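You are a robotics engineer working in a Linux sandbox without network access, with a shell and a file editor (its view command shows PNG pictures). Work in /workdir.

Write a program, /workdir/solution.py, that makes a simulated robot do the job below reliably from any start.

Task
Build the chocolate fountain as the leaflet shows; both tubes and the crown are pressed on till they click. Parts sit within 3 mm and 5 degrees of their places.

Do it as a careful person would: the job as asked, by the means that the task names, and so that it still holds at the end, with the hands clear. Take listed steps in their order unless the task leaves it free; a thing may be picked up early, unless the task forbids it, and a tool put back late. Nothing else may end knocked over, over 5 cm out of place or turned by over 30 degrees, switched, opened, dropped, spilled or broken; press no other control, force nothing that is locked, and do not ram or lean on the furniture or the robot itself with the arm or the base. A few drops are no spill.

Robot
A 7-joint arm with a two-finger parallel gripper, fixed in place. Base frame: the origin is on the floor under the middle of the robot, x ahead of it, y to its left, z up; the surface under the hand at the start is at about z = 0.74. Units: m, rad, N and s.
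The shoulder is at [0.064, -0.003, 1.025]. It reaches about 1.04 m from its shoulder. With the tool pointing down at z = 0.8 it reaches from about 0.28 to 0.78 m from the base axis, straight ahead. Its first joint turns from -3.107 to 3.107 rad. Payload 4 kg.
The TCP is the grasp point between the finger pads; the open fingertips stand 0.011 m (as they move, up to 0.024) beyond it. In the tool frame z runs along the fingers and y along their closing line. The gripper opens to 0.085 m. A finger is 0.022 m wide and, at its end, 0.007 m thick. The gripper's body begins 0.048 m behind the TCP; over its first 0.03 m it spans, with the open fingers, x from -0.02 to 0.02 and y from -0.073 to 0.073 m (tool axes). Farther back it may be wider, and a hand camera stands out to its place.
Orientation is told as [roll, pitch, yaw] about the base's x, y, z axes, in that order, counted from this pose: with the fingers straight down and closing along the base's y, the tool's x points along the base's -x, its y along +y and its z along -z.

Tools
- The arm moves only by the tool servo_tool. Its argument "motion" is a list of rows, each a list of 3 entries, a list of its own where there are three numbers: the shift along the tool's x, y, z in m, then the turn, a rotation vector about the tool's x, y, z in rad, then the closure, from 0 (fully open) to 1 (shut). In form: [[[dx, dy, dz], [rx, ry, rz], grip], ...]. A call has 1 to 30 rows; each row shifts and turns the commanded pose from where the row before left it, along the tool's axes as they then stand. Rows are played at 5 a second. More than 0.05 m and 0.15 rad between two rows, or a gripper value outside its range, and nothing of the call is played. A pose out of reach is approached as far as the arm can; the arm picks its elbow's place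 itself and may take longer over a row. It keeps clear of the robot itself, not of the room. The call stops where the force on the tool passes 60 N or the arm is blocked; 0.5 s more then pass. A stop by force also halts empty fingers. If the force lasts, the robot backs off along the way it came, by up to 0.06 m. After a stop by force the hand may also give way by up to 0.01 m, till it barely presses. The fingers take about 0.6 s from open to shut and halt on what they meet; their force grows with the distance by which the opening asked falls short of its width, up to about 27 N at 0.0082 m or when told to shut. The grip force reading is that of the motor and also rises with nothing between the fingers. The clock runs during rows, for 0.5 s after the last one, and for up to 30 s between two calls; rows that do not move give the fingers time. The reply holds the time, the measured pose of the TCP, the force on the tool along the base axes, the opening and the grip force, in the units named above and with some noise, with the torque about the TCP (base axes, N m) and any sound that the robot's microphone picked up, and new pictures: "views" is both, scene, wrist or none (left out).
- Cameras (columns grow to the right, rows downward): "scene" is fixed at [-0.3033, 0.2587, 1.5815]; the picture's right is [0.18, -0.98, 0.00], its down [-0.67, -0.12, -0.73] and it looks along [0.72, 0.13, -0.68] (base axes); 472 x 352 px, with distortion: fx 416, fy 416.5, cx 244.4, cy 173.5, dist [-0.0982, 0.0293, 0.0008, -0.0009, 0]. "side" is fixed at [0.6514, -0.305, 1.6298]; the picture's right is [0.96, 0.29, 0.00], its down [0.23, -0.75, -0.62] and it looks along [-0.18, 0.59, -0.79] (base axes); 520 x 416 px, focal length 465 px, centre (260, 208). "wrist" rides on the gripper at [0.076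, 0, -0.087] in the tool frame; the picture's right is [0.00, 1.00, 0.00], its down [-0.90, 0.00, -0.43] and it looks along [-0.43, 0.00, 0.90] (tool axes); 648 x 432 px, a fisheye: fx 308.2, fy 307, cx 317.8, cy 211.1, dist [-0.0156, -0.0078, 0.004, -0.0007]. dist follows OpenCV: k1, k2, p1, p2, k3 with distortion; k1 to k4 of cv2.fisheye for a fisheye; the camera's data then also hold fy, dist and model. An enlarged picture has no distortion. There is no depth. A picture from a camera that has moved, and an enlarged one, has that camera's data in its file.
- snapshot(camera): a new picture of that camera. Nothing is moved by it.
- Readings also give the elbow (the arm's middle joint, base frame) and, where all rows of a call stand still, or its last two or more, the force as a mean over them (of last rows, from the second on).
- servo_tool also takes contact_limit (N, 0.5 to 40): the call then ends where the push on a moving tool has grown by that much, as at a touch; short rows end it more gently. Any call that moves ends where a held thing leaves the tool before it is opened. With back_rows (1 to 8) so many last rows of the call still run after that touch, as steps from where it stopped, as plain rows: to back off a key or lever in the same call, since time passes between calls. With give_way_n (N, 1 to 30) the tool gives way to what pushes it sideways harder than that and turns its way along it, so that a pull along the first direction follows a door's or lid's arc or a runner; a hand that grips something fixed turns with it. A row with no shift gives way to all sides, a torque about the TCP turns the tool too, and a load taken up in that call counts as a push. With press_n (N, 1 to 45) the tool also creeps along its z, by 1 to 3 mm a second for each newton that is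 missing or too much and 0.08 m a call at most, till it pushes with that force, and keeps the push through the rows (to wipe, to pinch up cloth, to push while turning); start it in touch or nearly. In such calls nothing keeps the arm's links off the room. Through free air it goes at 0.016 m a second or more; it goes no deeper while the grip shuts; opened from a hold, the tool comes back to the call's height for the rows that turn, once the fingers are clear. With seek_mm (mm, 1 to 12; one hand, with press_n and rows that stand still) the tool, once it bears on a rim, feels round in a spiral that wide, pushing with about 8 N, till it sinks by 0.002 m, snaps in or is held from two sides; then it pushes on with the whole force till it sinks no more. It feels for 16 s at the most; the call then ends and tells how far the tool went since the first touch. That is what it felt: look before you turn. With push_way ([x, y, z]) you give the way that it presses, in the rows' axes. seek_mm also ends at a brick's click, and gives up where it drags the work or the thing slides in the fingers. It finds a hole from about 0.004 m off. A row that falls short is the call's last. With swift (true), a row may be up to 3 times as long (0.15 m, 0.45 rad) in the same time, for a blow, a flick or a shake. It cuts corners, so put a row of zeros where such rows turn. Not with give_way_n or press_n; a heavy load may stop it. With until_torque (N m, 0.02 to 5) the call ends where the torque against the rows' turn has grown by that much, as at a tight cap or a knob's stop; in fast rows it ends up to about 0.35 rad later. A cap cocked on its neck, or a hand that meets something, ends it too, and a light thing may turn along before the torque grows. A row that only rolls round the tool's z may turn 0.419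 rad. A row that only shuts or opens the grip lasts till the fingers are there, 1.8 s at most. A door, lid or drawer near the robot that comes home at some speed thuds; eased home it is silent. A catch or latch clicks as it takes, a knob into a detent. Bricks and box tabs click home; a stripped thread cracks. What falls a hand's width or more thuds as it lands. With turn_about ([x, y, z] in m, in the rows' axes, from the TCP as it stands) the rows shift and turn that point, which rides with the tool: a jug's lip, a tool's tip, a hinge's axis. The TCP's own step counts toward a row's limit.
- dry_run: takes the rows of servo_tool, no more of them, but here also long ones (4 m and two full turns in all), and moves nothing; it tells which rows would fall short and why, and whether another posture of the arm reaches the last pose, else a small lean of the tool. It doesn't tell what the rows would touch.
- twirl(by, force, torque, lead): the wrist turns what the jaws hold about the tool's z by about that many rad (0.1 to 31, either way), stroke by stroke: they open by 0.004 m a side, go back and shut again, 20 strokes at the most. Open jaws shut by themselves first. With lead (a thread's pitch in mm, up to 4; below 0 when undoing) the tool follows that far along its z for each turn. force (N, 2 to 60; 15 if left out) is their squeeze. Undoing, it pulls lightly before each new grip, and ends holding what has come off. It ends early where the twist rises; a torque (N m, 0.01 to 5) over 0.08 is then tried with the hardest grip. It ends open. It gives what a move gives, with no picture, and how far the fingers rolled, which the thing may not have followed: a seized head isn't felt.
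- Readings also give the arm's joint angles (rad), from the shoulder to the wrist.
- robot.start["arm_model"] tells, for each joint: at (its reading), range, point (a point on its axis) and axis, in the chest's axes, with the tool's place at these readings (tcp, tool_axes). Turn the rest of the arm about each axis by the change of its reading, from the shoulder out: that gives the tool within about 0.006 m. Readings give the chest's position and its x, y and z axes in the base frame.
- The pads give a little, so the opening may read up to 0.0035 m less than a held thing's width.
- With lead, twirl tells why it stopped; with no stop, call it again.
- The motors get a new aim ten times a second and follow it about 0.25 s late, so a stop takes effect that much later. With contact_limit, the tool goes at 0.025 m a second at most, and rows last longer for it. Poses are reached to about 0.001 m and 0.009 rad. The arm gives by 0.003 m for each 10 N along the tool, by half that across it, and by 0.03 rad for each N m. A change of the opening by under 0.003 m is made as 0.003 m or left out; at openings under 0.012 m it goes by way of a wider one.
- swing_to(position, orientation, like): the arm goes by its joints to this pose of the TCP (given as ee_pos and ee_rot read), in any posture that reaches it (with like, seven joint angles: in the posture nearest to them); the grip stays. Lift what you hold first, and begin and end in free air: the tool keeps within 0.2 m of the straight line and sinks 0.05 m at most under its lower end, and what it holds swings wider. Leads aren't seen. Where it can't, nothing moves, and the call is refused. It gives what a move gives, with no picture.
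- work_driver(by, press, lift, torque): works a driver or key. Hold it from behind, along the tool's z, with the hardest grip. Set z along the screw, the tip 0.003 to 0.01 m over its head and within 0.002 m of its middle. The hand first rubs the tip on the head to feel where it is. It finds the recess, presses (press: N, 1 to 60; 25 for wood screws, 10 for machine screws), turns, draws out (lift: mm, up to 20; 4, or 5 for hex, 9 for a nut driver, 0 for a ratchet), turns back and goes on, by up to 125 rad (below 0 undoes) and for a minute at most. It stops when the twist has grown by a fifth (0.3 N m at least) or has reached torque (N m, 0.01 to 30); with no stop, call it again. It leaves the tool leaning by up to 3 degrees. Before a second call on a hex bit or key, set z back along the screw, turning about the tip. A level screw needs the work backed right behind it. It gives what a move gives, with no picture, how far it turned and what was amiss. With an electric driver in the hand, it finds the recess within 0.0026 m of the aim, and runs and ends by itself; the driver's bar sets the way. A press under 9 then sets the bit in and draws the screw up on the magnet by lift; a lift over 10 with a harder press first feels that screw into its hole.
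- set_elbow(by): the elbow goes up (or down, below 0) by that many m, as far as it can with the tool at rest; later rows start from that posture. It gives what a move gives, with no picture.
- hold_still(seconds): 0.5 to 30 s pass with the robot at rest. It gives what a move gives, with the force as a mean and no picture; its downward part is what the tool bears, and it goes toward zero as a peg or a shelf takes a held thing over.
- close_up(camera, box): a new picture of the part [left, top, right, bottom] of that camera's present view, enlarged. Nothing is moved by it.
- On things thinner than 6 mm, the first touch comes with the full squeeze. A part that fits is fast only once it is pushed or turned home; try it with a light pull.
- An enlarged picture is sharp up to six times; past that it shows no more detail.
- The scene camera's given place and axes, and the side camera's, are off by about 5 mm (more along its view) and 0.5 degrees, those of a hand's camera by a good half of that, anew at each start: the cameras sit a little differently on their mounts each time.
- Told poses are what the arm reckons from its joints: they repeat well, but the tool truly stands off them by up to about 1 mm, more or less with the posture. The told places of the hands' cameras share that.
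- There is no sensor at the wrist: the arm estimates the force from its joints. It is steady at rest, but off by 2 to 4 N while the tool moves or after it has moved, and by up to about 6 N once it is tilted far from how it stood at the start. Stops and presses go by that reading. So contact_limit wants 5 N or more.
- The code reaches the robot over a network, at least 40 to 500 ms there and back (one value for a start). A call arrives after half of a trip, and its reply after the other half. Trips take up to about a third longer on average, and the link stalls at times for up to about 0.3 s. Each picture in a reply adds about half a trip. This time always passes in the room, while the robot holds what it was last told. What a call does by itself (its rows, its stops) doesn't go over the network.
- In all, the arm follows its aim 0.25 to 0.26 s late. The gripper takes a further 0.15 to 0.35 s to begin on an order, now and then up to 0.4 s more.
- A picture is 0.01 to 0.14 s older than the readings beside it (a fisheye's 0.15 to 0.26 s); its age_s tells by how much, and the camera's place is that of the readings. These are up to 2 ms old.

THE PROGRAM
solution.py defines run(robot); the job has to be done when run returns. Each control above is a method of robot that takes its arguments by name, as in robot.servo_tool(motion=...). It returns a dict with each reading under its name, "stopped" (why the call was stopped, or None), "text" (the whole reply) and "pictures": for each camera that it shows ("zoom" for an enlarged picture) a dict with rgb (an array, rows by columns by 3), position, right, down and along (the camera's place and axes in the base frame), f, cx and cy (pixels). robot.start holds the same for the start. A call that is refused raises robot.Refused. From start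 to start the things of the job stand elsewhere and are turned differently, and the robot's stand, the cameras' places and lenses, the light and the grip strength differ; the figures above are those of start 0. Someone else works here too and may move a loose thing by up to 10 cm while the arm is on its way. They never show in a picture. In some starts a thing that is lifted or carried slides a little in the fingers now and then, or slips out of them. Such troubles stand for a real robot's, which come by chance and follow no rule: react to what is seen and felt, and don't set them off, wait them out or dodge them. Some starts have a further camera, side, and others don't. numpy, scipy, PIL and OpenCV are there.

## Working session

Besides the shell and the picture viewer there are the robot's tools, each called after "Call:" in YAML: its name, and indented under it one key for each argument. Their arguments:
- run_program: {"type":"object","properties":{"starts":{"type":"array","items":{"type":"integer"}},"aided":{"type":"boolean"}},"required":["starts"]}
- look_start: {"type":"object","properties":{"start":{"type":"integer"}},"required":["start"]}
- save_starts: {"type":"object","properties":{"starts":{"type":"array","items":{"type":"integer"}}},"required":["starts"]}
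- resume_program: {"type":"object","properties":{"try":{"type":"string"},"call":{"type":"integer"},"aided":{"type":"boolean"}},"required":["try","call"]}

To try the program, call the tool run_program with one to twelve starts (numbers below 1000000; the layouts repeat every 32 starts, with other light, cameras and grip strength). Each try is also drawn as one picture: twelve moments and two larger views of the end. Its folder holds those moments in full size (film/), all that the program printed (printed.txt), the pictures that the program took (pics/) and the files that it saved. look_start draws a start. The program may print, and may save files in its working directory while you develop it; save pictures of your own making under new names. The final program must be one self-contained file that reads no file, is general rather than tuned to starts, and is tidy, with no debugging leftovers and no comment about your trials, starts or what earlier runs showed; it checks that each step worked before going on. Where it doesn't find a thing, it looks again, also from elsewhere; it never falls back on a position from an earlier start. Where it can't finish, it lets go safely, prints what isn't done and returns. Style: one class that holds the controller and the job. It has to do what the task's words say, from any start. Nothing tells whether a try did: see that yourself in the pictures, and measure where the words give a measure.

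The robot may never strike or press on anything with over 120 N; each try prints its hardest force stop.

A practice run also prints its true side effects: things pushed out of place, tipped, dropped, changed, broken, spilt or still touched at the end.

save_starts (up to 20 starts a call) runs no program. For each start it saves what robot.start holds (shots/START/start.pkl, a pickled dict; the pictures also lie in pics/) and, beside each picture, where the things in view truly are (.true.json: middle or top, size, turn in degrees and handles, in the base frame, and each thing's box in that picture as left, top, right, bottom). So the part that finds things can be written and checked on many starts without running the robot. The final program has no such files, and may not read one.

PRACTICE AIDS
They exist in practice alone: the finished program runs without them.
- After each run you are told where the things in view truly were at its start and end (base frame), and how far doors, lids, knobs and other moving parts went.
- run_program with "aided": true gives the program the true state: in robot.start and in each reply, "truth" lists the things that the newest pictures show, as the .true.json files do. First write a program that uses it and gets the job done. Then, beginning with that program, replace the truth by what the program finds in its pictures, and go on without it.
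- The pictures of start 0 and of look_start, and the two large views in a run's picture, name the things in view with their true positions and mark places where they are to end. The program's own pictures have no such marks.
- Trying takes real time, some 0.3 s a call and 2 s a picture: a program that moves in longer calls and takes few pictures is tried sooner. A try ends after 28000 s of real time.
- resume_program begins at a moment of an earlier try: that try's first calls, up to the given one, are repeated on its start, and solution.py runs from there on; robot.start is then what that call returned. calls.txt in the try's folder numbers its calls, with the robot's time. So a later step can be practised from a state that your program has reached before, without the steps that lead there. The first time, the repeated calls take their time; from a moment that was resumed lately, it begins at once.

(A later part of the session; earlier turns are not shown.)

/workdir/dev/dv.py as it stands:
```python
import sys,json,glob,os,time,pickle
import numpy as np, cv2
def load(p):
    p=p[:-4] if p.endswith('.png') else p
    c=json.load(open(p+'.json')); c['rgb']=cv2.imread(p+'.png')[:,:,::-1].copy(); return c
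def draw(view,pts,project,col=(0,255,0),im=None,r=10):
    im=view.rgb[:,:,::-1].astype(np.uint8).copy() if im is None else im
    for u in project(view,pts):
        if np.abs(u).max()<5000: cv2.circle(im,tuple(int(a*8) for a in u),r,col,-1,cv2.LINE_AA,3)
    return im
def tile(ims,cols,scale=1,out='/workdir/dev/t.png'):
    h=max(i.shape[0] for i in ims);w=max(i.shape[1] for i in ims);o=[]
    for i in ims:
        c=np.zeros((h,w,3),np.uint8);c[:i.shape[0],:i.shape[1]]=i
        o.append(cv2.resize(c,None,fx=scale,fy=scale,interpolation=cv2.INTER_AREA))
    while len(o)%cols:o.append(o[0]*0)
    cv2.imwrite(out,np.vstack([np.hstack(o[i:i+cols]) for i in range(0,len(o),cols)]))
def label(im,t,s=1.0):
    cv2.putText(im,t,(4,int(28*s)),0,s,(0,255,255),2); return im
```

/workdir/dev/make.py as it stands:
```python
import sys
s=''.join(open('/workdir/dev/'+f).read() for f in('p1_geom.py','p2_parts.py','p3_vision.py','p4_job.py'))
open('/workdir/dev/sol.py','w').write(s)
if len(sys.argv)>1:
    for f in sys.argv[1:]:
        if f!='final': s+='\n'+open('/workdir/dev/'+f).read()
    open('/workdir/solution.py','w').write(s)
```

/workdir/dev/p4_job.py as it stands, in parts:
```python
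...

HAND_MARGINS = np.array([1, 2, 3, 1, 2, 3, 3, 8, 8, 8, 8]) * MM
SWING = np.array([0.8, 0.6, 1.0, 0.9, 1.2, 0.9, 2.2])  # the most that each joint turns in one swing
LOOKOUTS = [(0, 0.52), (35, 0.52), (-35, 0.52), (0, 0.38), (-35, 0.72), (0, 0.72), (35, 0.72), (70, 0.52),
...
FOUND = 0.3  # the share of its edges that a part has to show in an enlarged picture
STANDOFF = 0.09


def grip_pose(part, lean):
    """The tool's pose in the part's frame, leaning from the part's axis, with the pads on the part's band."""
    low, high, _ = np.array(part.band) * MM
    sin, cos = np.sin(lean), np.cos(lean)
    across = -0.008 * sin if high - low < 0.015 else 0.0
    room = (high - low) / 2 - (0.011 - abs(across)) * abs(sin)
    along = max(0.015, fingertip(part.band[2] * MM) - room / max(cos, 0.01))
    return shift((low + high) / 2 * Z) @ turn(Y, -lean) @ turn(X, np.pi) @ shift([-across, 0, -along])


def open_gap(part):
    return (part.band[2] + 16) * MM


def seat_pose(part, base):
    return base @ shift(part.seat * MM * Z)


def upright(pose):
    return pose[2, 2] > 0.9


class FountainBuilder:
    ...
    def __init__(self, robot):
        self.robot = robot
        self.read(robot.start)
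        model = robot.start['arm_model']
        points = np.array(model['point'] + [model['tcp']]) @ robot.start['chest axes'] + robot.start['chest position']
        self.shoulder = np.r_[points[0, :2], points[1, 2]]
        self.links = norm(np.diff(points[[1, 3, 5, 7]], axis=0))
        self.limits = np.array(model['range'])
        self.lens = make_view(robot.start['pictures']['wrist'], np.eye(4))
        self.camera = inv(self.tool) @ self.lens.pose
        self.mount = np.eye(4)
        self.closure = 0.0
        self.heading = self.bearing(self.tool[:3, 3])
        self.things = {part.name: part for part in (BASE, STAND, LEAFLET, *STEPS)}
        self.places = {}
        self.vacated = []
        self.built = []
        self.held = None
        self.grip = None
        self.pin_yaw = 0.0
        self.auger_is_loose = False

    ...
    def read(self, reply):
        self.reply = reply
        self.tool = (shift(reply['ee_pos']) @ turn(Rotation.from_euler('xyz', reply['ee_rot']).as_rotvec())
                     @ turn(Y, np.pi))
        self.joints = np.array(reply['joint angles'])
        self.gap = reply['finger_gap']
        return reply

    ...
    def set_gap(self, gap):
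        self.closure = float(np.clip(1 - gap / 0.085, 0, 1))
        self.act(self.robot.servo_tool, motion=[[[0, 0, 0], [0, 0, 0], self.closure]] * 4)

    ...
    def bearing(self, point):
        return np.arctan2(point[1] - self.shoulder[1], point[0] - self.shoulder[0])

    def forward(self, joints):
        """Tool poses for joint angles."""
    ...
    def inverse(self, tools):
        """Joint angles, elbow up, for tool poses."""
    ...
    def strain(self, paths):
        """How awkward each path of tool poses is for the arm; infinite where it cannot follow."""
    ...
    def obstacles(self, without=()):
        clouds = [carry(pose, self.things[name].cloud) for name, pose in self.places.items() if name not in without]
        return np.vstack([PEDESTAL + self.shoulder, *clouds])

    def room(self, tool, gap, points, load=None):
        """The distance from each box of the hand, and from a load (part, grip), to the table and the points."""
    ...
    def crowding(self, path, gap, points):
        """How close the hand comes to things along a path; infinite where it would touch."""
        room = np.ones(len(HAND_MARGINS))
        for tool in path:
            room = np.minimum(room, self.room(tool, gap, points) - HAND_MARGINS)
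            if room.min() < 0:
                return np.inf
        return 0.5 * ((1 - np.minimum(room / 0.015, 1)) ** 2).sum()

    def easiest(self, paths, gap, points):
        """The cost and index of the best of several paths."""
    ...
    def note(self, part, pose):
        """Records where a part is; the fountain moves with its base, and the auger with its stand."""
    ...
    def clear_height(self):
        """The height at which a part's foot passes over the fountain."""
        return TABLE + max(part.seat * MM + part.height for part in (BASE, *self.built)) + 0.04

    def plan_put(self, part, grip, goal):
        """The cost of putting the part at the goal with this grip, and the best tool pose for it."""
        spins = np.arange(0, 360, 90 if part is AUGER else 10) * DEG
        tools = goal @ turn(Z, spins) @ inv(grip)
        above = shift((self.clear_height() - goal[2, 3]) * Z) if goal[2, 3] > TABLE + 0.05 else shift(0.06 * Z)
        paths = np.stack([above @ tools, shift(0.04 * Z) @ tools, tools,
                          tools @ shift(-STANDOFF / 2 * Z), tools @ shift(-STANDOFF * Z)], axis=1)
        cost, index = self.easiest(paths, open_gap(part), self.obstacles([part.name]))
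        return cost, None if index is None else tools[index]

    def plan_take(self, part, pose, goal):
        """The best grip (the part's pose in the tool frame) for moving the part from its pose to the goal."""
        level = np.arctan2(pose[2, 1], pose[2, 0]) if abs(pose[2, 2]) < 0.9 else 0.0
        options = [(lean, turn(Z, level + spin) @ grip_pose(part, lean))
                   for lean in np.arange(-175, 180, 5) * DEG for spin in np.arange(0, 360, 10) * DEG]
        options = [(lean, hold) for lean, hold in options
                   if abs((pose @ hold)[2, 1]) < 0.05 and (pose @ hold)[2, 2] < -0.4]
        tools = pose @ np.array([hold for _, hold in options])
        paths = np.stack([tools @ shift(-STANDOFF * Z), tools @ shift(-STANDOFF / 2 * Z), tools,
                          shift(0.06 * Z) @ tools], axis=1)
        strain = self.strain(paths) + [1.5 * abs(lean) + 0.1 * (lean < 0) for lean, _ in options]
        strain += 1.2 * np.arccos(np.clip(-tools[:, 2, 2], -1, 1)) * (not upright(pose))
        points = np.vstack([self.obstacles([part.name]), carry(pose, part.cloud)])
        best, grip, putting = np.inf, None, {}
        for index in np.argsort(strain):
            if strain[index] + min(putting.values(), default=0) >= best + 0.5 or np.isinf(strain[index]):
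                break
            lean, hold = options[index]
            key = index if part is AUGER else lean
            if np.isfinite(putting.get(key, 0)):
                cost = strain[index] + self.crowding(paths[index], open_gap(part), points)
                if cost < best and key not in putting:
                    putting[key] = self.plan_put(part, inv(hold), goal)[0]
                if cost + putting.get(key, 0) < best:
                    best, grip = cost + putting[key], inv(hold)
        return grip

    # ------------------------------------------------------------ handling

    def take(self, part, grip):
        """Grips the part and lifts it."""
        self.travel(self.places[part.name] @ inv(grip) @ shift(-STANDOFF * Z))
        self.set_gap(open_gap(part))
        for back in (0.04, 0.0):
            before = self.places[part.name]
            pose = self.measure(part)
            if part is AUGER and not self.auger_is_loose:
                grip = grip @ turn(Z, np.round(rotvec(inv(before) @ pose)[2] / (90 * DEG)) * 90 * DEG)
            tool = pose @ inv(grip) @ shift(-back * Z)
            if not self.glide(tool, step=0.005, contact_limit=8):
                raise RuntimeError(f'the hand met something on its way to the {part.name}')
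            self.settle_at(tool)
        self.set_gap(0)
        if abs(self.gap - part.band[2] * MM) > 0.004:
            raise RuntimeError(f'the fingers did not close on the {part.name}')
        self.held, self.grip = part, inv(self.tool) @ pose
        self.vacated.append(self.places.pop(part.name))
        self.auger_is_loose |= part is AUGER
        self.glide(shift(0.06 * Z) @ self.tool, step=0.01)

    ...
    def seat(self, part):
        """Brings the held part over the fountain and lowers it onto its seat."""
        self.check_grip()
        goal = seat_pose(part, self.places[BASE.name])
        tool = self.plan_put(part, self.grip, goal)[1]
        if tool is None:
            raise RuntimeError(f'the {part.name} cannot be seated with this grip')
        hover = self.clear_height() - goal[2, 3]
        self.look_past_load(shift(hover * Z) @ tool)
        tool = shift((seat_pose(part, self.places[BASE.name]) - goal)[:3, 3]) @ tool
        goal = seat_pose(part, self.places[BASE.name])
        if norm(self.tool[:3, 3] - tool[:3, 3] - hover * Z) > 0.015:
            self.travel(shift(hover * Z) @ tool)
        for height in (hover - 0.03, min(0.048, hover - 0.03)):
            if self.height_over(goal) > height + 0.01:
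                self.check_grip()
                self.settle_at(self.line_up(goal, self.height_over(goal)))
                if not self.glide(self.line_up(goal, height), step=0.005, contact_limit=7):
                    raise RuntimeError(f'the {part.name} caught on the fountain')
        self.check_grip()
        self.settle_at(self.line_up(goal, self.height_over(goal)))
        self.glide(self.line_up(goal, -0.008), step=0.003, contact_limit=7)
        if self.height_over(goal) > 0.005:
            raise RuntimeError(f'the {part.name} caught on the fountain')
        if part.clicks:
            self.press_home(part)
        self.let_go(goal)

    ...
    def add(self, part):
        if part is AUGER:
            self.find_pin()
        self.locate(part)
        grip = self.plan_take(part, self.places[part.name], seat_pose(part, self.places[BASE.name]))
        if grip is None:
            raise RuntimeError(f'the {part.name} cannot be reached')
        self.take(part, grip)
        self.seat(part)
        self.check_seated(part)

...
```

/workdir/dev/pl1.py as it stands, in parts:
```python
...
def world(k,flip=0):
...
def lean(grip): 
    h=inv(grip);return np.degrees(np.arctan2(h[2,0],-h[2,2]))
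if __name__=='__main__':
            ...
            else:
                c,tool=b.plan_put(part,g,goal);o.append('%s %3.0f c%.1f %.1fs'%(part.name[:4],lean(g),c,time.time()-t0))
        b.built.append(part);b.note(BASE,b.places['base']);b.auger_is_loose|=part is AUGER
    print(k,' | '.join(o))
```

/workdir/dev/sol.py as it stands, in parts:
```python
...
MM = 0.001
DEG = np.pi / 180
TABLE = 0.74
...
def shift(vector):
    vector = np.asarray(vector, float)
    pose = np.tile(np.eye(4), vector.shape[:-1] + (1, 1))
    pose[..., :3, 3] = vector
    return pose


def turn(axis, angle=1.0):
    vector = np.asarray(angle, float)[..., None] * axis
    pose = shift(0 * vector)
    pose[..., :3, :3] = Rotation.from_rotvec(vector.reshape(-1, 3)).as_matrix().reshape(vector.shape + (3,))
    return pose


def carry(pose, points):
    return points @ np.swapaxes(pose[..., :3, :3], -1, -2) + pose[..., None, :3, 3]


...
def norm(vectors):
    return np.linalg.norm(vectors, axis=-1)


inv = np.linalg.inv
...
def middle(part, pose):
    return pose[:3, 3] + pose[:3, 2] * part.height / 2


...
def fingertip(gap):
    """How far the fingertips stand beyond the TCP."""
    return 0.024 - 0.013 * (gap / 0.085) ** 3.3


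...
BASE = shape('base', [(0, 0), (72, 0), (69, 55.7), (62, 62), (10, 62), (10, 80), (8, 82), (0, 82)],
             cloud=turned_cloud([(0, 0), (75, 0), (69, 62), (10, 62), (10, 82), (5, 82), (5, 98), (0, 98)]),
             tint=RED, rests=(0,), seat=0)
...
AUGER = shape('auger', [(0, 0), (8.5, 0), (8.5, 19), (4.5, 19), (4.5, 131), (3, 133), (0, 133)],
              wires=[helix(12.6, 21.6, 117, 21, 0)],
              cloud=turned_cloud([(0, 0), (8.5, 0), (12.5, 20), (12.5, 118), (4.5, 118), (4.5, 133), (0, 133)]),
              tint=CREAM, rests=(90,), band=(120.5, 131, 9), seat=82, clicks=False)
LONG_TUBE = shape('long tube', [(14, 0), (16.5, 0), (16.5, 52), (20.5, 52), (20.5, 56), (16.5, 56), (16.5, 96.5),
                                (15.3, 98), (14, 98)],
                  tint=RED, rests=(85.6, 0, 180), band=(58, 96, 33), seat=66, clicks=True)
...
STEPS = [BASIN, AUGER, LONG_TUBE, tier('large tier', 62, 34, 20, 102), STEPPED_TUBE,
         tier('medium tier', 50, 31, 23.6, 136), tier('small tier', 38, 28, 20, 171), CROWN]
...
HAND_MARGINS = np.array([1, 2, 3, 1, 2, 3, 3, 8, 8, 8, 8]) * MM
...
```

```bash
cd /workdir; sed -i 's/if strain\[index\] + min(putting.values(), default=0) >= best + 0.5 or np.isinf(strain\[index\]):/if strain[index] >= best - 0.3:/' dev/p4_job.py; python dev/make.py; (python dev/pl1.py 0 16 > dev/pl_a.txt &  python dev/pl1.py 16 32 > dev/pl_b.txt; wait); sed 's/ [0-9.]*s//g' dev/pl_a.txt dev/pl_b.txt | cut -c1-170; head -3 dev/pl_a.txt
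```

```text
0 basi  -0 c0.4 | auge  -0 c0.1 | long -60 c0.5 | larg -50 c0.8 |tep -80 c0.4 | medi -50 c1.0 |mal  -0 c0.4 | crow  -0 c0.1
0 long -60 c0.5 |tep -75 c0.3
1 basi  -0 c0.4 | auge  -0 c0.1 | long -85 c0.5 | larg -50 c0.8 |tep  75 c0.5 | medi -50 c0.9 |mal   5 c0.3 | crow  -0 c0.1
1 long NONE(0.3s) |tep -75 c0.4
2 basi  -0 c0.4 | auge  15 c0.1 | long  80 c0.6 | larg -45 c1.0 |tep  90 c0.6 | medi -50 c1.0 |mal   5 c0.3 | crow   5 c0.1
2 long -80 c0.5 |tep -90 c0.6
3 basi  -0 c0.4 | auge  10 c0.1 | long -80 c0.4 | larg  45 c1.0 |tep  75 c0.5 | medi -50 c1.0 |mal  10 c0.3 | crow  10 c0.1
3 long  80 c0.6 |tep  75 c0.5
4 basi  -0 c0.4 | auge  -0 c0.1 | long NONE(0.3s) | larg -50 c0.7 |tep -90 c0.5 | medi -50 c0.9 |mal   0 c0.4 | crow   0 c0.1
4 long -85 c0.5 |tep  75 c0.6
5 basi   0 c0.4 | auge   0 c0.1 | long  70 c0.6 | larg -50 c0.7 |tep  70 c0.5 | medi -50 c0.9 |mal  -0 c0.4 | crow   0 c0.1
5 long NONE(0.2s) |tep -85 c0.4
6 basi  -0 c0.4 | auge   5 c0.1 | long  75 c0.6 | larg -50 c0.8 |tep  80 c0.6 | medi -50 c0.9 |mal   0 c0.4 | crow   0 c0.1
6 long -85 c0.5 |tep -90 c0.5
7 basi  -0 c0.4 | auge   0 c0.1 | long  55 c0.8 | larg -50 c0.7 |tep -75 c0.3 | medi -50 c0.9 |mal  -5 c0.3 | crow   0 c0.1
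7 long -85 c0.6 |tep -80 c0.3
8 basi  -0 c0.4 | auge   0 c0.1 | long  65 c0.6 | larg -50 c0.7 |tep -80 c0.3 | medi -50 c0.9 |mal  -5 c0.3 | crow  -5 c0.1
8 long -85 c0.5 |tep  70 c0.5
9 basi  -0 c0.4 | auge   5 c0.1 | long -80 c0.5 | larg -45 c1.0 |tep  75 c0.5 | medi -50 c1.0 |mal   0 c0.4 | crow   5 c0.1
9 long -80 c0.5 |tep -90 c0.5
10 basi  -0 c0.4 | auge  20 c0.2 | long  75 c0.6 | larg -50 c0.8 |tep -85 c0.4 | medi -50 c0.9 |mal  -0 c0.4 | crow   5 c0.1
10 long -85 c0.5 |tep  80 c0.6
11 basi  10 c0.3 | auge   5 c0.1 | long -85 c0.5 | larg -50 c0.8 |tep  85 c0.6 | medi -50 c0.9 |mal  -0 c0.4 | crow   5 c0.1
11 long  75 c0.6 |tep -85 c0.4
12 basi   0 c0.4 | auge  10 c0.1 | long -85 c0.5 | larg -50 c0.8 |tep  80 c0.6 | medi -50 c0.9 |mal  -0 c0.4 | crow  -0 c0.1
12 long -80 c0.4 |tep -85 c0.4
13 basi  -0 c0.4 | auge  10 c0.1 | long NONE(0.2s) | larg -50 c0.8 |tep  75 c0.5 | medi -50 c0.9 |mal   0 c0.4 | crow  -0 c0.1
13 long -85 c0.5 |tep -75 c0.4
14 basi  -0 c0.4 | auge   0 c0.1 | long -85 c0.5 | larg -45 c1.0 |tep -85 c0.3 | medi -50 c0.9 |mal   0 c0.4 | crow   5 c0.1
14 long -80 c0.4 |tep  80 c0.9
15 basi  -0 c0.4 | auge   5 c0.1 | long -80 c0.5 | larg -45 c0.9 |tep -80 c0.4 | medi -50 c0.9 |mal  -5 c0.3 | crow   0 c0.1
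15 long -85 c0.5 |tep  75 c0.5
16 basi   0 c0.4 | auge  10 c0.1 | long  80 c0.6 | larg -50 c0.8 |tep -80 c0.4 | medi -50 c0.9 |mal  10 c0.3 | crow  10 c0.1
16 long -80 c0.5 |tep  95 c1.0
17 basi  -0 c0.4 | auge  10 c0.1 | long  80 c0.6 | larg -45 c1.0 |tep -80 c0.4 | medi  50 c1.0 |mal   5 c0.3 | crow   5 c0.2
17 long -85 c0.5 |tep  75 c0.5
18 basi  -0 c0.5 | auge  -0 c0.1 | long -80 c0.6 | larg -45 c0.9 |tep -75 c0.3 | medi -50 c0.9 |mal   0 c0.4 | crow  -5 c0.1
18 long -90 c1.2 |tep -90 c0.6
19 basi   5 c0.4 | auge  10 c0.1 | long  85 c0.6 | larg -50 c0.8 |tep  95 c0.8 | medi  50 c1.0 |mal  10 c0.3 | crow  10 c0.1
19 long -80 c0.5 |tep -75 c0.4
20 basi  -0 c0.4 | auge   5 c0.1 | long -60 c0.5 | larg -50 c0.8 |tep  75 c0.5 | medi -50 c1.0 |mal   5 c0.4 | crow   5 c0.1
20 long NONE(0.2s) |tep -80 c0.4
21 basi  -0 c0.4 | auge   5 c0.1 | long -80 c0.5 | larg -50 c0.8 |tep -75 c0.4 | medi -50 c0.9 |mal   0 c0.4 | crow   5 c0.1
21 long -80 c0.5 |tep NONE(0.1s)
22 basi  -0 c0.4 | auge   0 c0.1 | long -75 c0.5 | larg -45 c1.0 |tep -85 c0.4 | medi -50 c1.0 |mal  -0 c0.4 | crow  -0 c0.1
22 long NONE(0.3s) |tep  75 c0.5
23 basi  -0 c0.4 | auge   0 c0.1 | long  75 c0.9 | larg -50 c0.8 |tep  95 c1.5 | medi -50 c0.9 |mal  -0 c0.4 | crow  -5 c0.1
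23 long -80 c0.4 |tep -75 c0.3
24 basi  -0 c0.4 | auge  10 c0.1 | long  75 c0.6 | larg -50 c0.8 |tep -90 c0.5 | medi -50 c0.9 |mal  -5 c0.3 | crow  -0 c0.1
24 long -80 c0.4 |tep  75 c0.5
25 basi  -0 c0.4 | auge   5 c0.1 | long  80 c0.6 | larg -50 c0.8 |tep  85 c0.6 | medi -50 c1.0 |mal   5 c0.4 | crow   5 c0.1
25 long -80 c0.4 |tep -85 c0.4
26 basi  -0 c0.4 | auge   5 c0.1 | long NONE(0.1s) | larg -50 c0.7 |tep  75 c0.5 | medi -50 c1.0 |mal  30 c0.4 | crow   5 c0.1
26 long NONE(0.1s) |tep -85 c0.4
27 basi  -0 c0.4 | auge  -0 c0.1 | long -85 c0.5 | larg -50 c0.7 |tep -90 c0.5 | medi -50 c0.9 |mal -10 c0.3 | crow   0 c0.1
27 long  75 c0.9 |tep  70 c0.5
28 basi  -0 c0.4 | auge  -0 c0.1 | long -80 c0.4 | larg -50 c0.8 |tep  65 c0.5 | medi -50 c0.9 |mal -15 c0.4 | crow  -5 c0.1
28 long -85 c0.5 |tep -85 c0.3
29 basi  -0 c0.4 | auge  -0 c0.1 | long NONE(0.2s) | larg -50 c0.7 |tep -80 c0.4 | medi -50 c1.0 |mal  -0 c0.4 | crow  -0 c0.1
29 long -85 c0.5 |tep  95 c1.4
30 basi   0 c0.4 | auge   0 c0.1 | long  65 c0.7 | larg -50 c0.7 |tep  75 c0.7 | medi -50 c0.9 |mal -10 c0.4 | crow  -0 c0.1
30 long -85 c0.5 |tep -85 c0.3
31 basi  -0 c0.4 | auge  10 c0.1 | long  65 c0.7 | larg -50 c0.7 |tep -90 c0.5 | medi -50 c0.9 |mal  -5 c0.3 | crow   5 c0.1
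31 long NONE(0.2s) |tep  70 c0.5
0 basi  -0 c0.4 1.8s | auge  -0 c0.1 0.4s | long -60 c0.5 2.3s | larg -50 c0.8 2.6s | step -80 c0.4 0.4s | medi -50 c1.0 2.0s | smal  -0 c0.4 1.9s | crow  -0 c0.1 0.2s
0 long -60 c0.5 2.3s | step -75 c0.3 0.8s
1 basi  -0 c0.4 1.8s | auge  -0 c0.1 0.4s | long -85 c0.5 0.2s | larg -50 c0.8 2.4s | step  75 c0.5 0.6s | medi -50 c0.9 2.5s | smal   5 c0.3 0.8s | crow  -0 c0.1 0.2s
```

```bash
cd /workdir; cat > dev/pl2.py <<'E'
exec(open('/workdir/dev/pl1.py').read().split("if __name__")[0])
b=world(1,1)
for part in STEPS:
    goal=seat_pose(part,b.places['base'])
    if part.name in('large tier','medium tier','long tube'):
        print(part.name)
        for l in (25,30,35,40,45,50,60,70,80) :
            tool=goal@turn(Z,b.bearing(goal[:3,3]))@grip_pose(part,l*DEG);pts=b.obstacles([part.name])
            s='%d %s'%(l,(b.room(tool,open_gap(part),pts)/MM).round(0)[[0,1,2,6,7,8,9,10]])
            if part is LONG_TUBE:
                tool=b.places[part.name]@grip_pose(part,l*DEG)
                s+=' pick %s %s'%((b.room(tool,open_gap(part),pts)/MM).round(0)[[0,1,2,6,7,8,9,10]],b.inverse(tool).round(2))+' put %.1f'%b.plan_put(part,inv(grip_pose(part,l*DEG)),goal)[0]
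            print(s)
    b.built.append(part);b.note(BASE,b.places['base']);b.auger_is_loose|=part is AUGER
s=b.robot.start;print(b.links,(b.forward(b.joints)-b.tool).round(4))
E
python dev/pl2.py
```

```text
long tube
25 [12. 12.  2.  4. 26. 67. 36. 83.] pick [  9.   3.   0.   0.   0.  24. -16.   3.] [0.52 1.7  0.   0.   0.36 2.45 0.41] put inf
30 [12. 12.  3.  6. 29. 71. 36. 86.] pick [ 9.  3.  0.  0.  0. 29. -4.  3.] [0.52 1.68 0.   0.   0.33 2.39 0.4 ] put 1.9
35 [12. 12.  5.  8. 32. 76. 39. 89.] pick [ 9.  6.  0.  0.  0. 34.  9.  4.] [0.51 1.65 0.   0.   0.29 2.34 0.38] put 1.6
40 [12. 12.  6. 12. 35. 81. 42. 92.] pick [10.  8.  0.  0.  0. 39. 20.  7.] [0.51 1.45 0.   0.4  0.22 2.06 0.3 ] put 1.3
45 [12. 12.  7. 17. 40. 85. 46. 96.] pick [10. 10.  0.  0.  0. 44. 22. 11.] [0.5  1.33 0.   0.63 0.19 1.87 0.28] put 1.0
50 [ 12.  12.  10.  22.  45.  80.  51. 101.] pick [10. 13.  3.  0.  0. 49. 20. 15.] [0.49 1.23 0.   0.8  0.17 1.71 0.27] put 0.9
60 [ 12.  13.  16.  31.  54.  62.  60. 110.] pick [11. 17. 10.  0.  0. 59. 20. 32.] [0.47 1.07 0.   1.08 0.14 1.42 0.27] put 0.6
70 [ 12.  14.  21.  38.  48.  45.  69. 119.] pick [13. 21. 18.  0. 11. 68. 22. 55.] [0.44 0.94 0.   1.32 0.1  1.14 0.29] put 0.6
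80 [ 12.  16.  26.  44.  31.  28.  78. 115.] pick [14. 24. 24.  0. 21. 77. 31. 62.] [0.4  0.83 0.   1.54 0.05 0.87 0.35] put 0.6
large tier
25 [10. 12.  2.  0. 21. 65. 30. 78.]
30 [10. 12.  2.  1. 24. 70. 31. 81.]
35 [10. 12.  5.  6. 28. 75. 35. 85.]
40 [ 9. 12.  6. 12. 32. 81. 39. 89.]
45 [ 9. 12.  8. 17. 37. 85. 43. 93.]
50 [ 9. 12. 11. 22. 43. 76. 48. 98.]
60 [  9.  13.  18.  31.  52.  59.  59. 109.]
70 [  9.  14.  20.  37.  44.  41.  67. 117.]
80 [  9.  13.  22.  39.  26.  25.  76. 110.]
medium tier
25 [10. 12.  0.  7. 39. 64. 55. 96.]
30 [10. 12.  0.  8. 40. 68. 55. 97.]
35 [10. 12.  2. 10. 42. 72. 54. 99.]
40 [ 10.  12.   5.  12.  44.  77.  54. 101.]
45 [ 10.  13.   6.  15.  46.  81.  55. 103.]
50 [  9.  13.   8.  18.  49.  84.  57. 106.]
60 [  9.  14.  14.  26.  54.  86.  61. 111.]
70 [  9.  14.  19.  33.  60.  66.  67. 117.]
80 [  9.  14.  21.  37.  55.  46.  74. 124.]
[0.42075973 0.31443635 0.30950032] [[-0.     -0.0015 -0.0015  0.0011]
 [-0.0015  0.     -0.0022 -0.0001]
 [ 0.0015 -0.0022 -0.     -0.0002]
 [ 0.      0.      0.      0.    ]]
```

```bash
cd /workdir; cat > dev/pl3.py <<'E'
exec(open('/workdir/dev/pl1.py').read().split("if __name__")[0])
for k,f,n in [(1,1,2),(4,0,2),(5,1,2),(13,0,2),(20,1,2),(21,1,4),(22,1,2),(26,0,2),(26,1,2),(29,0,2),(31,1,2)]:
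    b=world(k,f)
    for part in STEPS[:n]: b.built.append(part);b.note(BASE,b.places['base']);b.auger_is_loose=True
    part=STEPS[n];P=b.places[part.name];goal=seat_pose(part,b.places['base']);pts=b.obstacles([part.name])
    print(k,f,part.name,'r %.2f'%norm(middle(part,P)[:2]-b.shoulder[:2]),'top dir rel %.0f'%((np.degrees(np.arctan2(P[1,2],P[0,2])-b.bearing(P[:3,3]))+180)%360-180),'to base %.3f'%norm(middle(part,P)[:2]-goal[:2,3]),'base r %.2f'%norm(goal[:2,3]-b.shoulder[:2]))
    o=[]
    for l in (-95,-85,-75,-60,50,60,75,85,95):
        g=turn(Z,np.pi*(l<0))@grip_pose(part,l*DEG);tool=P@g
        path=np.array([tool@shift(-.09*Z),tool@shift(-.045*Z),tool,shift(.06*Z)@tool])
        r=np.min([b.room(t,open_gap(part),pts)-HAND_MARGINS for t in path],0)
        o.append('%d:%s%s%s'%(l,'K' if np.isinf(b.strain(path)) else '','C%d'%r.argmin() if r.min()<0 else '','P' if np.isinf(b.plan_put(part,inv(g),goal)[0]) else ''))
    print('    ',' '.join(o))
E
python dev/pl3.py
```

```text
1 1 long tube r 0.48 top dir rel 27 to base 0.167 base r 0.55
     -95:P -85:C6 -75:C6 -60:C7 50:KC7 60:C7 75:C6 85:C6 95:P
4 0 long tube r 0.37 top dir rel 51 to base 0.152 base r 0.52
     -95:C6P -85:C6 -75:C5 -60:C7 50:C7 60:C7 75:C2 85:C6 95:C6P
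5 1 long tube r 0.47 top dir rel -126 to base 0.269 base r 0.52
     -95:C0P -85:C0 -75:C0 -60:C1 50:C4 60:C4 75:C3 85:C3 95:C3P
13 0 long tube r 0.42 top dir rel 55 to base 0.150 base r 0.57
     -95:C6P -85:C5 -75:C5 -60:C7 50:C7 60:C7 75:C2 85:C2 95:C6P
20 1 long tube r 0.83 top dir rel -13 to base 0.336 base r 0.63
     -95:KP -85:K -75:K -60:K 50:K 60:K 75:K 85:K 95:KP
21 1 stepped tube r 0.76 top dir rel -2 to base 0.438 base r 0.60
     -95:KP -85:K -75:K -60:K 50:K 60:K 75:K 85:K 95:K
22 1 long tube r 0.72 top dir rel -65 to base 0.249 base r 0.52
     -95:P -85:K -75:K -60:K 50:K 60:K 75:K 85:K 95:P
26 0 long tube r 0.83 top dir rel 77 to base 0.456 base r 0.60
     -95:KP -85:K -75:K -60:K 50:K 60:K 75:K 85:K 95:KP
26 1 long tube r 0.83 top dir rel -109 to base 0.456 base r 0.60
     -95:KP -85:K -75:K -60:K 50:K 60:K 75:K 85:K 95:KP
29 0 long tube r 0.40 top dir rel 64 to base 0.145 base r 0.54
     -95:C5P -85:C5 -75:C5 -60:C5 50:C7 60:C2 75:C2 85:C2 95:C2P
31 1 long tube r 0.36 top dir rel -150 to base 0.307 base r 0.45
     -95:C1P -85:C1 -75:KC1 -60:KC1 50:KC4 60:KC4 75:KC4 85:C4 95:C4P
```

```bash
cd /workdir; python - <<'E'
s=open('dev/p4_job.py').read()
a=s.index('def grip_pose(');b=s.index('def open_gap(')
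s=s[:a]+'''def grip_pose(part, lean, depth):
    """The tool's pose in the part's frame, leaning from the part's axis, with the pads on the part's band."""
    low, high, width = np.array(part.band) * MM
    sin, cos = np.sin(lean), np.cos(lean)
    across = -0.008 * sin if high - low < 0.015 else 0.0
    room = (high - low) / 2 - (0.011 - abs(across)) * abs(sin)
    along = fingertip(width) - min(depth, room / max(cos, 0.01))
    return shift((low + high) / 2 * Z) @ turn(Y, -lean) @ turn(X, np.pi) @ shift([-across, 0, -along])


'''+s[b:]
s=s.replace('''def open_gap(part):
    return (part.band[2] + 16) * MM


''','')
s=s.replace("HAND_MARGINS = np.array([1, 2, 3, 1, 2, 3, 3, 8, 8, 8, 8]) * MM\n","""HAND_MARGINS = np.array([1, 2, 2, 1, 2, 2, 3, 6, 6, 6, 6]) * MM  # the least room for each box of the hand
HAND_COMFORT = np.array([4, 6, 5, 4, 6, 5, 10, 25, 25, 25, 25]) * MM  # the further room that is worth having
GRIPS = [(0.016, 0.009, 0.0), (0.007, 0.009, 0.8), (0.007, 0.005, 1.6)]  # spare opening, depth past the axis, cost
""")
s=s.replace("room / 0.015, 1)","room / HAND_COMFORT, 1)")
a=s.index('    def plan_put(');b=s.index('    # ------------------------------------------------------------ handling')
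s=s[:a]+'''    def plan_put(self, part, grip, gap, goal):
        """The cost of putting the part at the goal with this grip, and the best tool pose for it."""
        tools = goal @ turn(Z, np.arange(0, 360, 90 if part is AUGER else 10) * DEG) @ inv(grip)
        above = self.clear_height() - goal[2, 3] if goal[2, 3] > TABLE + 0.05 else LIFT
        paths = np.stack([shift(above * Z) @ tools, shift(0.04 * Z) @ tools, tools,
                          tools @ shift(-STANDOFF / 2 * Z), tools @ shift(-STANDOFF * Z)], axis=1)
        cost, index = self.easiest(paths, gap, self.obstacles([part.name]))
        return cost, None if index is None else tools[index]

    def plan_take(self, part, pose, goal):
        """The best grip (the part's pose in the tool frame) and opening for moving the part to the goal, if any."""
        standing = abs(pose[2, 2]) > 0.9
        level = 0.0 if standing else np.arctan2(pose[2, 1], pose[2, 0])
        spins = turn(Z, level + np.arange(0, 360, 10) * DEG)
        options = [(lean, style) for lean in np.arange(-175, 180, 5) * DEG for style in GRIPS]
        holds = np.vstack([spins @ grip_pose(part, lean, style[1]) for lean, style in options])
        tools = pose @ holds
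        paths = np.stack([tools, tools @ shift(-STANDOFF / 2 * Z), shift(LIFT * Z) @ tools,
                          tools @ shift(-STANDOFF * Z)], axis=1)
        costs = self.strain(paths) + np.repeat([1.5 * abs(lean) + 0.3 * (lean < 0 and standing) + style[2]
                                                for lean, style in options], len(spins))
        costs += 3 * np.abs(tools[:, 2, 1]) + 0.9 * np.arccos(np.clip(-tools[:, 2, 2], -1, 1)) * (not upright(pose))
        costs[(tools[:, 2, 2] > -0.4) | (np.abs(tools[:, 2, 1]) > 0.55)] = np.inf
        points = np.vstack([self.obstacles([part.name]), carry(pose, part.cloud)])
        best, choice, putting = np.inf, None, {}
        for index in np.argsort(costs):
            if costs[index] >= best - 0.2:
                break
            gap = part.band[2] * MM + options[index // len(spins)][1][0]
            key = index if part is AUGER else index // len(spins)
            if np.isfinite(putting.get(key, 0)):
                cost = costs[index] + self.crowding(paths[index], gap, points)
                if cost < best and key not in putting:
                    putting[key] = self.plan_put(part, inv(holds[index]), gap, goal)[0]
                if cost + putting.get(key, 0) < best:
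                    best, choice = cost + putting[key], (inv(holds[index]), gap)
        return choice

'''+s[b:]
s=s.replace("STANDOFF = 0.09\n","STANDOFF = 0.09\nLIFT = 0.06\n")
s=s.replace("def take(self, part, grip):","def take(self, part, grip, gap):").replace("        self.set_gap(open_gap(part))\n        for back","        self.opening = gap\n        self.set_gap(gap)\n        for back").replace("self.set_gap(open_gap(part))","self.set_gap(self.opening)")
s=s.replace("self.plan_put(part, self.grip, goal)[1]","self.plan_put(part, self.grip, self.opening, goal)[1]").replace("shift(0.06 * Z) @ self.tool, step=0.01","shift(LIFT * Z) @ self.tool, step=0.01")
s=s.replace("        grip = self.plan_take(","        plan = self.plan_take(").replace("if grip is None:","if plan is None:").replace("self.take(part, grip)","self.take(part, *plan)").replace("        self.grip = None\n","        self.grip = None\n        self.opening = 0.0\n")
open('dev/p4_job.py','w').write(s)
s=open('dev/pl1.py').read()
s=s.replace("c,tool=b.plan_put(part,g,goal);o.append('%s %3.0f c%.1f %.1fs'%(part.name[:4],lean(g),c,time.time()-t0))","g,gap=g;P=b.places[part.name];o.append('%s %3.0f%s%s'%(part.name[:2],lean(g),'n' if gap<part.band[2]*MM+.01 else '',' roll%.0f'%np.degrees(np.arcsin((P@inv(g))[2,1])) if abs((P@inv(g))[2,1])>.05 else '')+('(%.0fs)'%(time.time()-t0) if time.time()-t0>4 else ''))")
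s=s.replace("return np.degrees(np.arctan2(h[2,0],-h[2,2]))","return np.degrees(np.arctan2(h[2,0],-h[2,2]))").replace("print(k,' | '.join(o))","print(k if not flip else ' //',' | '.join(o),end='\\n' if flip else '')")
open('dev/pl1.py','w').write(s)
E
export OMP_NUM_THREADS=1 OPENBLAS_NUM_THREADS=1; python dev/make.py; time (python dev/pl1.py 0 16 > dev/pl_a.txt &  python dev/pl1.py 16 32 > dev/pl_b.txt; wait); cat dev/pl_a.txt dev/pl_b.txt | tr -s ' '
```

```text
0 ba -0 | au 5 | lo 40 | la 40 | st -80 | me 40 | sm -0 | cr -0 // lo 40 | st -50
1 ba -0 | au 5 | lo -80 | la 40 | st -60 | me 40 | sm 5 | cr -0 // lo -85 roll10 | st -50
2 ba -0 | au 15 | lo -75 | la 40 | st 90 | me 40 | sm -0 | cr 5 // lo 50 | st -90
3 ba -0 | au 10 | lo 45 | la 40 | st -65 | me 40 | sm 10 | cr 10 // lo 65 | st -50
4 ba -0 | au 5 | lo 85 roll20 | la 40 | st -90 | me 45 | sm 0 | cr 0 // lo -75 roll-10 | st 75
5 ba 0 | au 5 | lo -50 | la 40 | st 65 | me 45 | sm -0 | cr 0 // lo 60n roll-20 | st 55
6 ba -0 | au 5 | lo 45 | la 40 | st 80 | me 40 | sm 0 | cr 0 // lo 45 | st -90
7 ba -0 | au 5 | lo 55 | la 40 | st 60 | me 45 | sm 5 | cr 0 // lo -85 | st 55
8 ba -0 | au 5 | lo 45 | la 40 | st -50 | me 45 | sm 0 | cr -0 // lo 40 | st -65
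9 ba -0 | au 5 | lo -65 | la 40 | st 60 | me 40 | sm 0 | cr 5 // lo -45 | st -80 roll10
10 ba -0 | au 20 | lo 55 | la 40 | st -85 | me 40 | sm -0 | cr 5 // lo -85 | st 80
11 ba 10 | au 5 | lo -80 | la 40 | st 85 | me 40 | sm -0 | cr 5 // lo 70 | st -85
12 ba 0 | au 10 | lo -75 roll10 | la 40 | st 80 | me 45 | sm -0 | cr -0 // lo -50 | st -85
13 ba -0 | au 10 | lo 80n roll30 | la 40 | st -60 | me 40 | sm 0 | cr -0 // lo -85 | st -50
14 ba -0 | au 5 | lo -85 | la 40 | st -85 | me 40 | sm 0 | cr 5 // lo -65 | st 80
15 ba -0 | au 5 | lo -75 | la 40 | st -70 | me 40 | sm -0 | cr 0 // lo -80 | st 55
16 ba 0 | au 10 | lo -80 | la 40 | st -75 | me 40 | sm 10 | cr 10 // lo 45 | st 95
17 ba -0 | au 10 | lo 80 | la 40 | st 55 | me 40 | sm 5 | cr 5 // lo -85 | st -60
18 ba -0 | au 5 | lo -65 | la -40 | st -65 | me 40 | sm 0 | cr 5 // lo -80 roll10 | st -95
19 ba 5 | au 10 | lo 85 | la 40 | st 95 | me 40 | sm 10 | cr 10 // lo -70 | st -75
20 ba -0 | au 5 | lo -55 | la 40 | st 60 | me 40 | sm 5 | cr 5 // long NONE(0.3s) | st -50
21 ba -0 | au 5 | lo -65 | la 40 | st -70 | me 40 | sm 0 | cr 5 // lo -55 | step NONE(0.3s)
22 ba -0 | au 5 | lo -50 | la 40 | st 60 | me 40 | sm 0 | cr -0 // lo -85 roll10 | st 65
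23 ba -0 | au 5 | lo 75 | la 40 | st 100 | me 45 | sm -0 | cr -5 // lo -80 | st -75
24 ba -0 | au 10 | lo 70 | la 40 | st -90 | me 40 | sm -0 | cr -0 // lo -80 | st 65
25 ba -0 | au 5 | lo 65 | la 40 | st 85 | me 40 | sm 5 | cr 5 // lo -80 | st -80
26 ba -0 | au 5 | lo -85n roll-30 | la 40 | st 55 | me 40 | sm 30 | cr 5 // lo -70 roll20 | st -85
27 ba -0 | au 5 | lo -90 | la 40 | st -90 | me 45 | sm -10 | cr 0 // lo 60 roll10 | st 70
28 ba -0 | au 5 | lo -50 | la 40 | st 65 | me 45 | sm -15 | cr 5 // lo -85 | st 55
29 ba -0 | au 5 | lo 75n roll20 | la 40 | st -75 | me 45 | sm -0 | cr -0 // lo 45 | st -95
30 ba 0 | au 5 | lo 60 | la 40 | st 75 | me 45 | sm -10 | cr -0 // lo -85 | st -85
31 ba -0 | au 10 | lo 50 | la 40 | st -95 | me -45 | sm 0 | cr 5 // lo -90 roll10 | st 65
real	1m17.938s
user	2m28.914s
sys	0m0.499s
```

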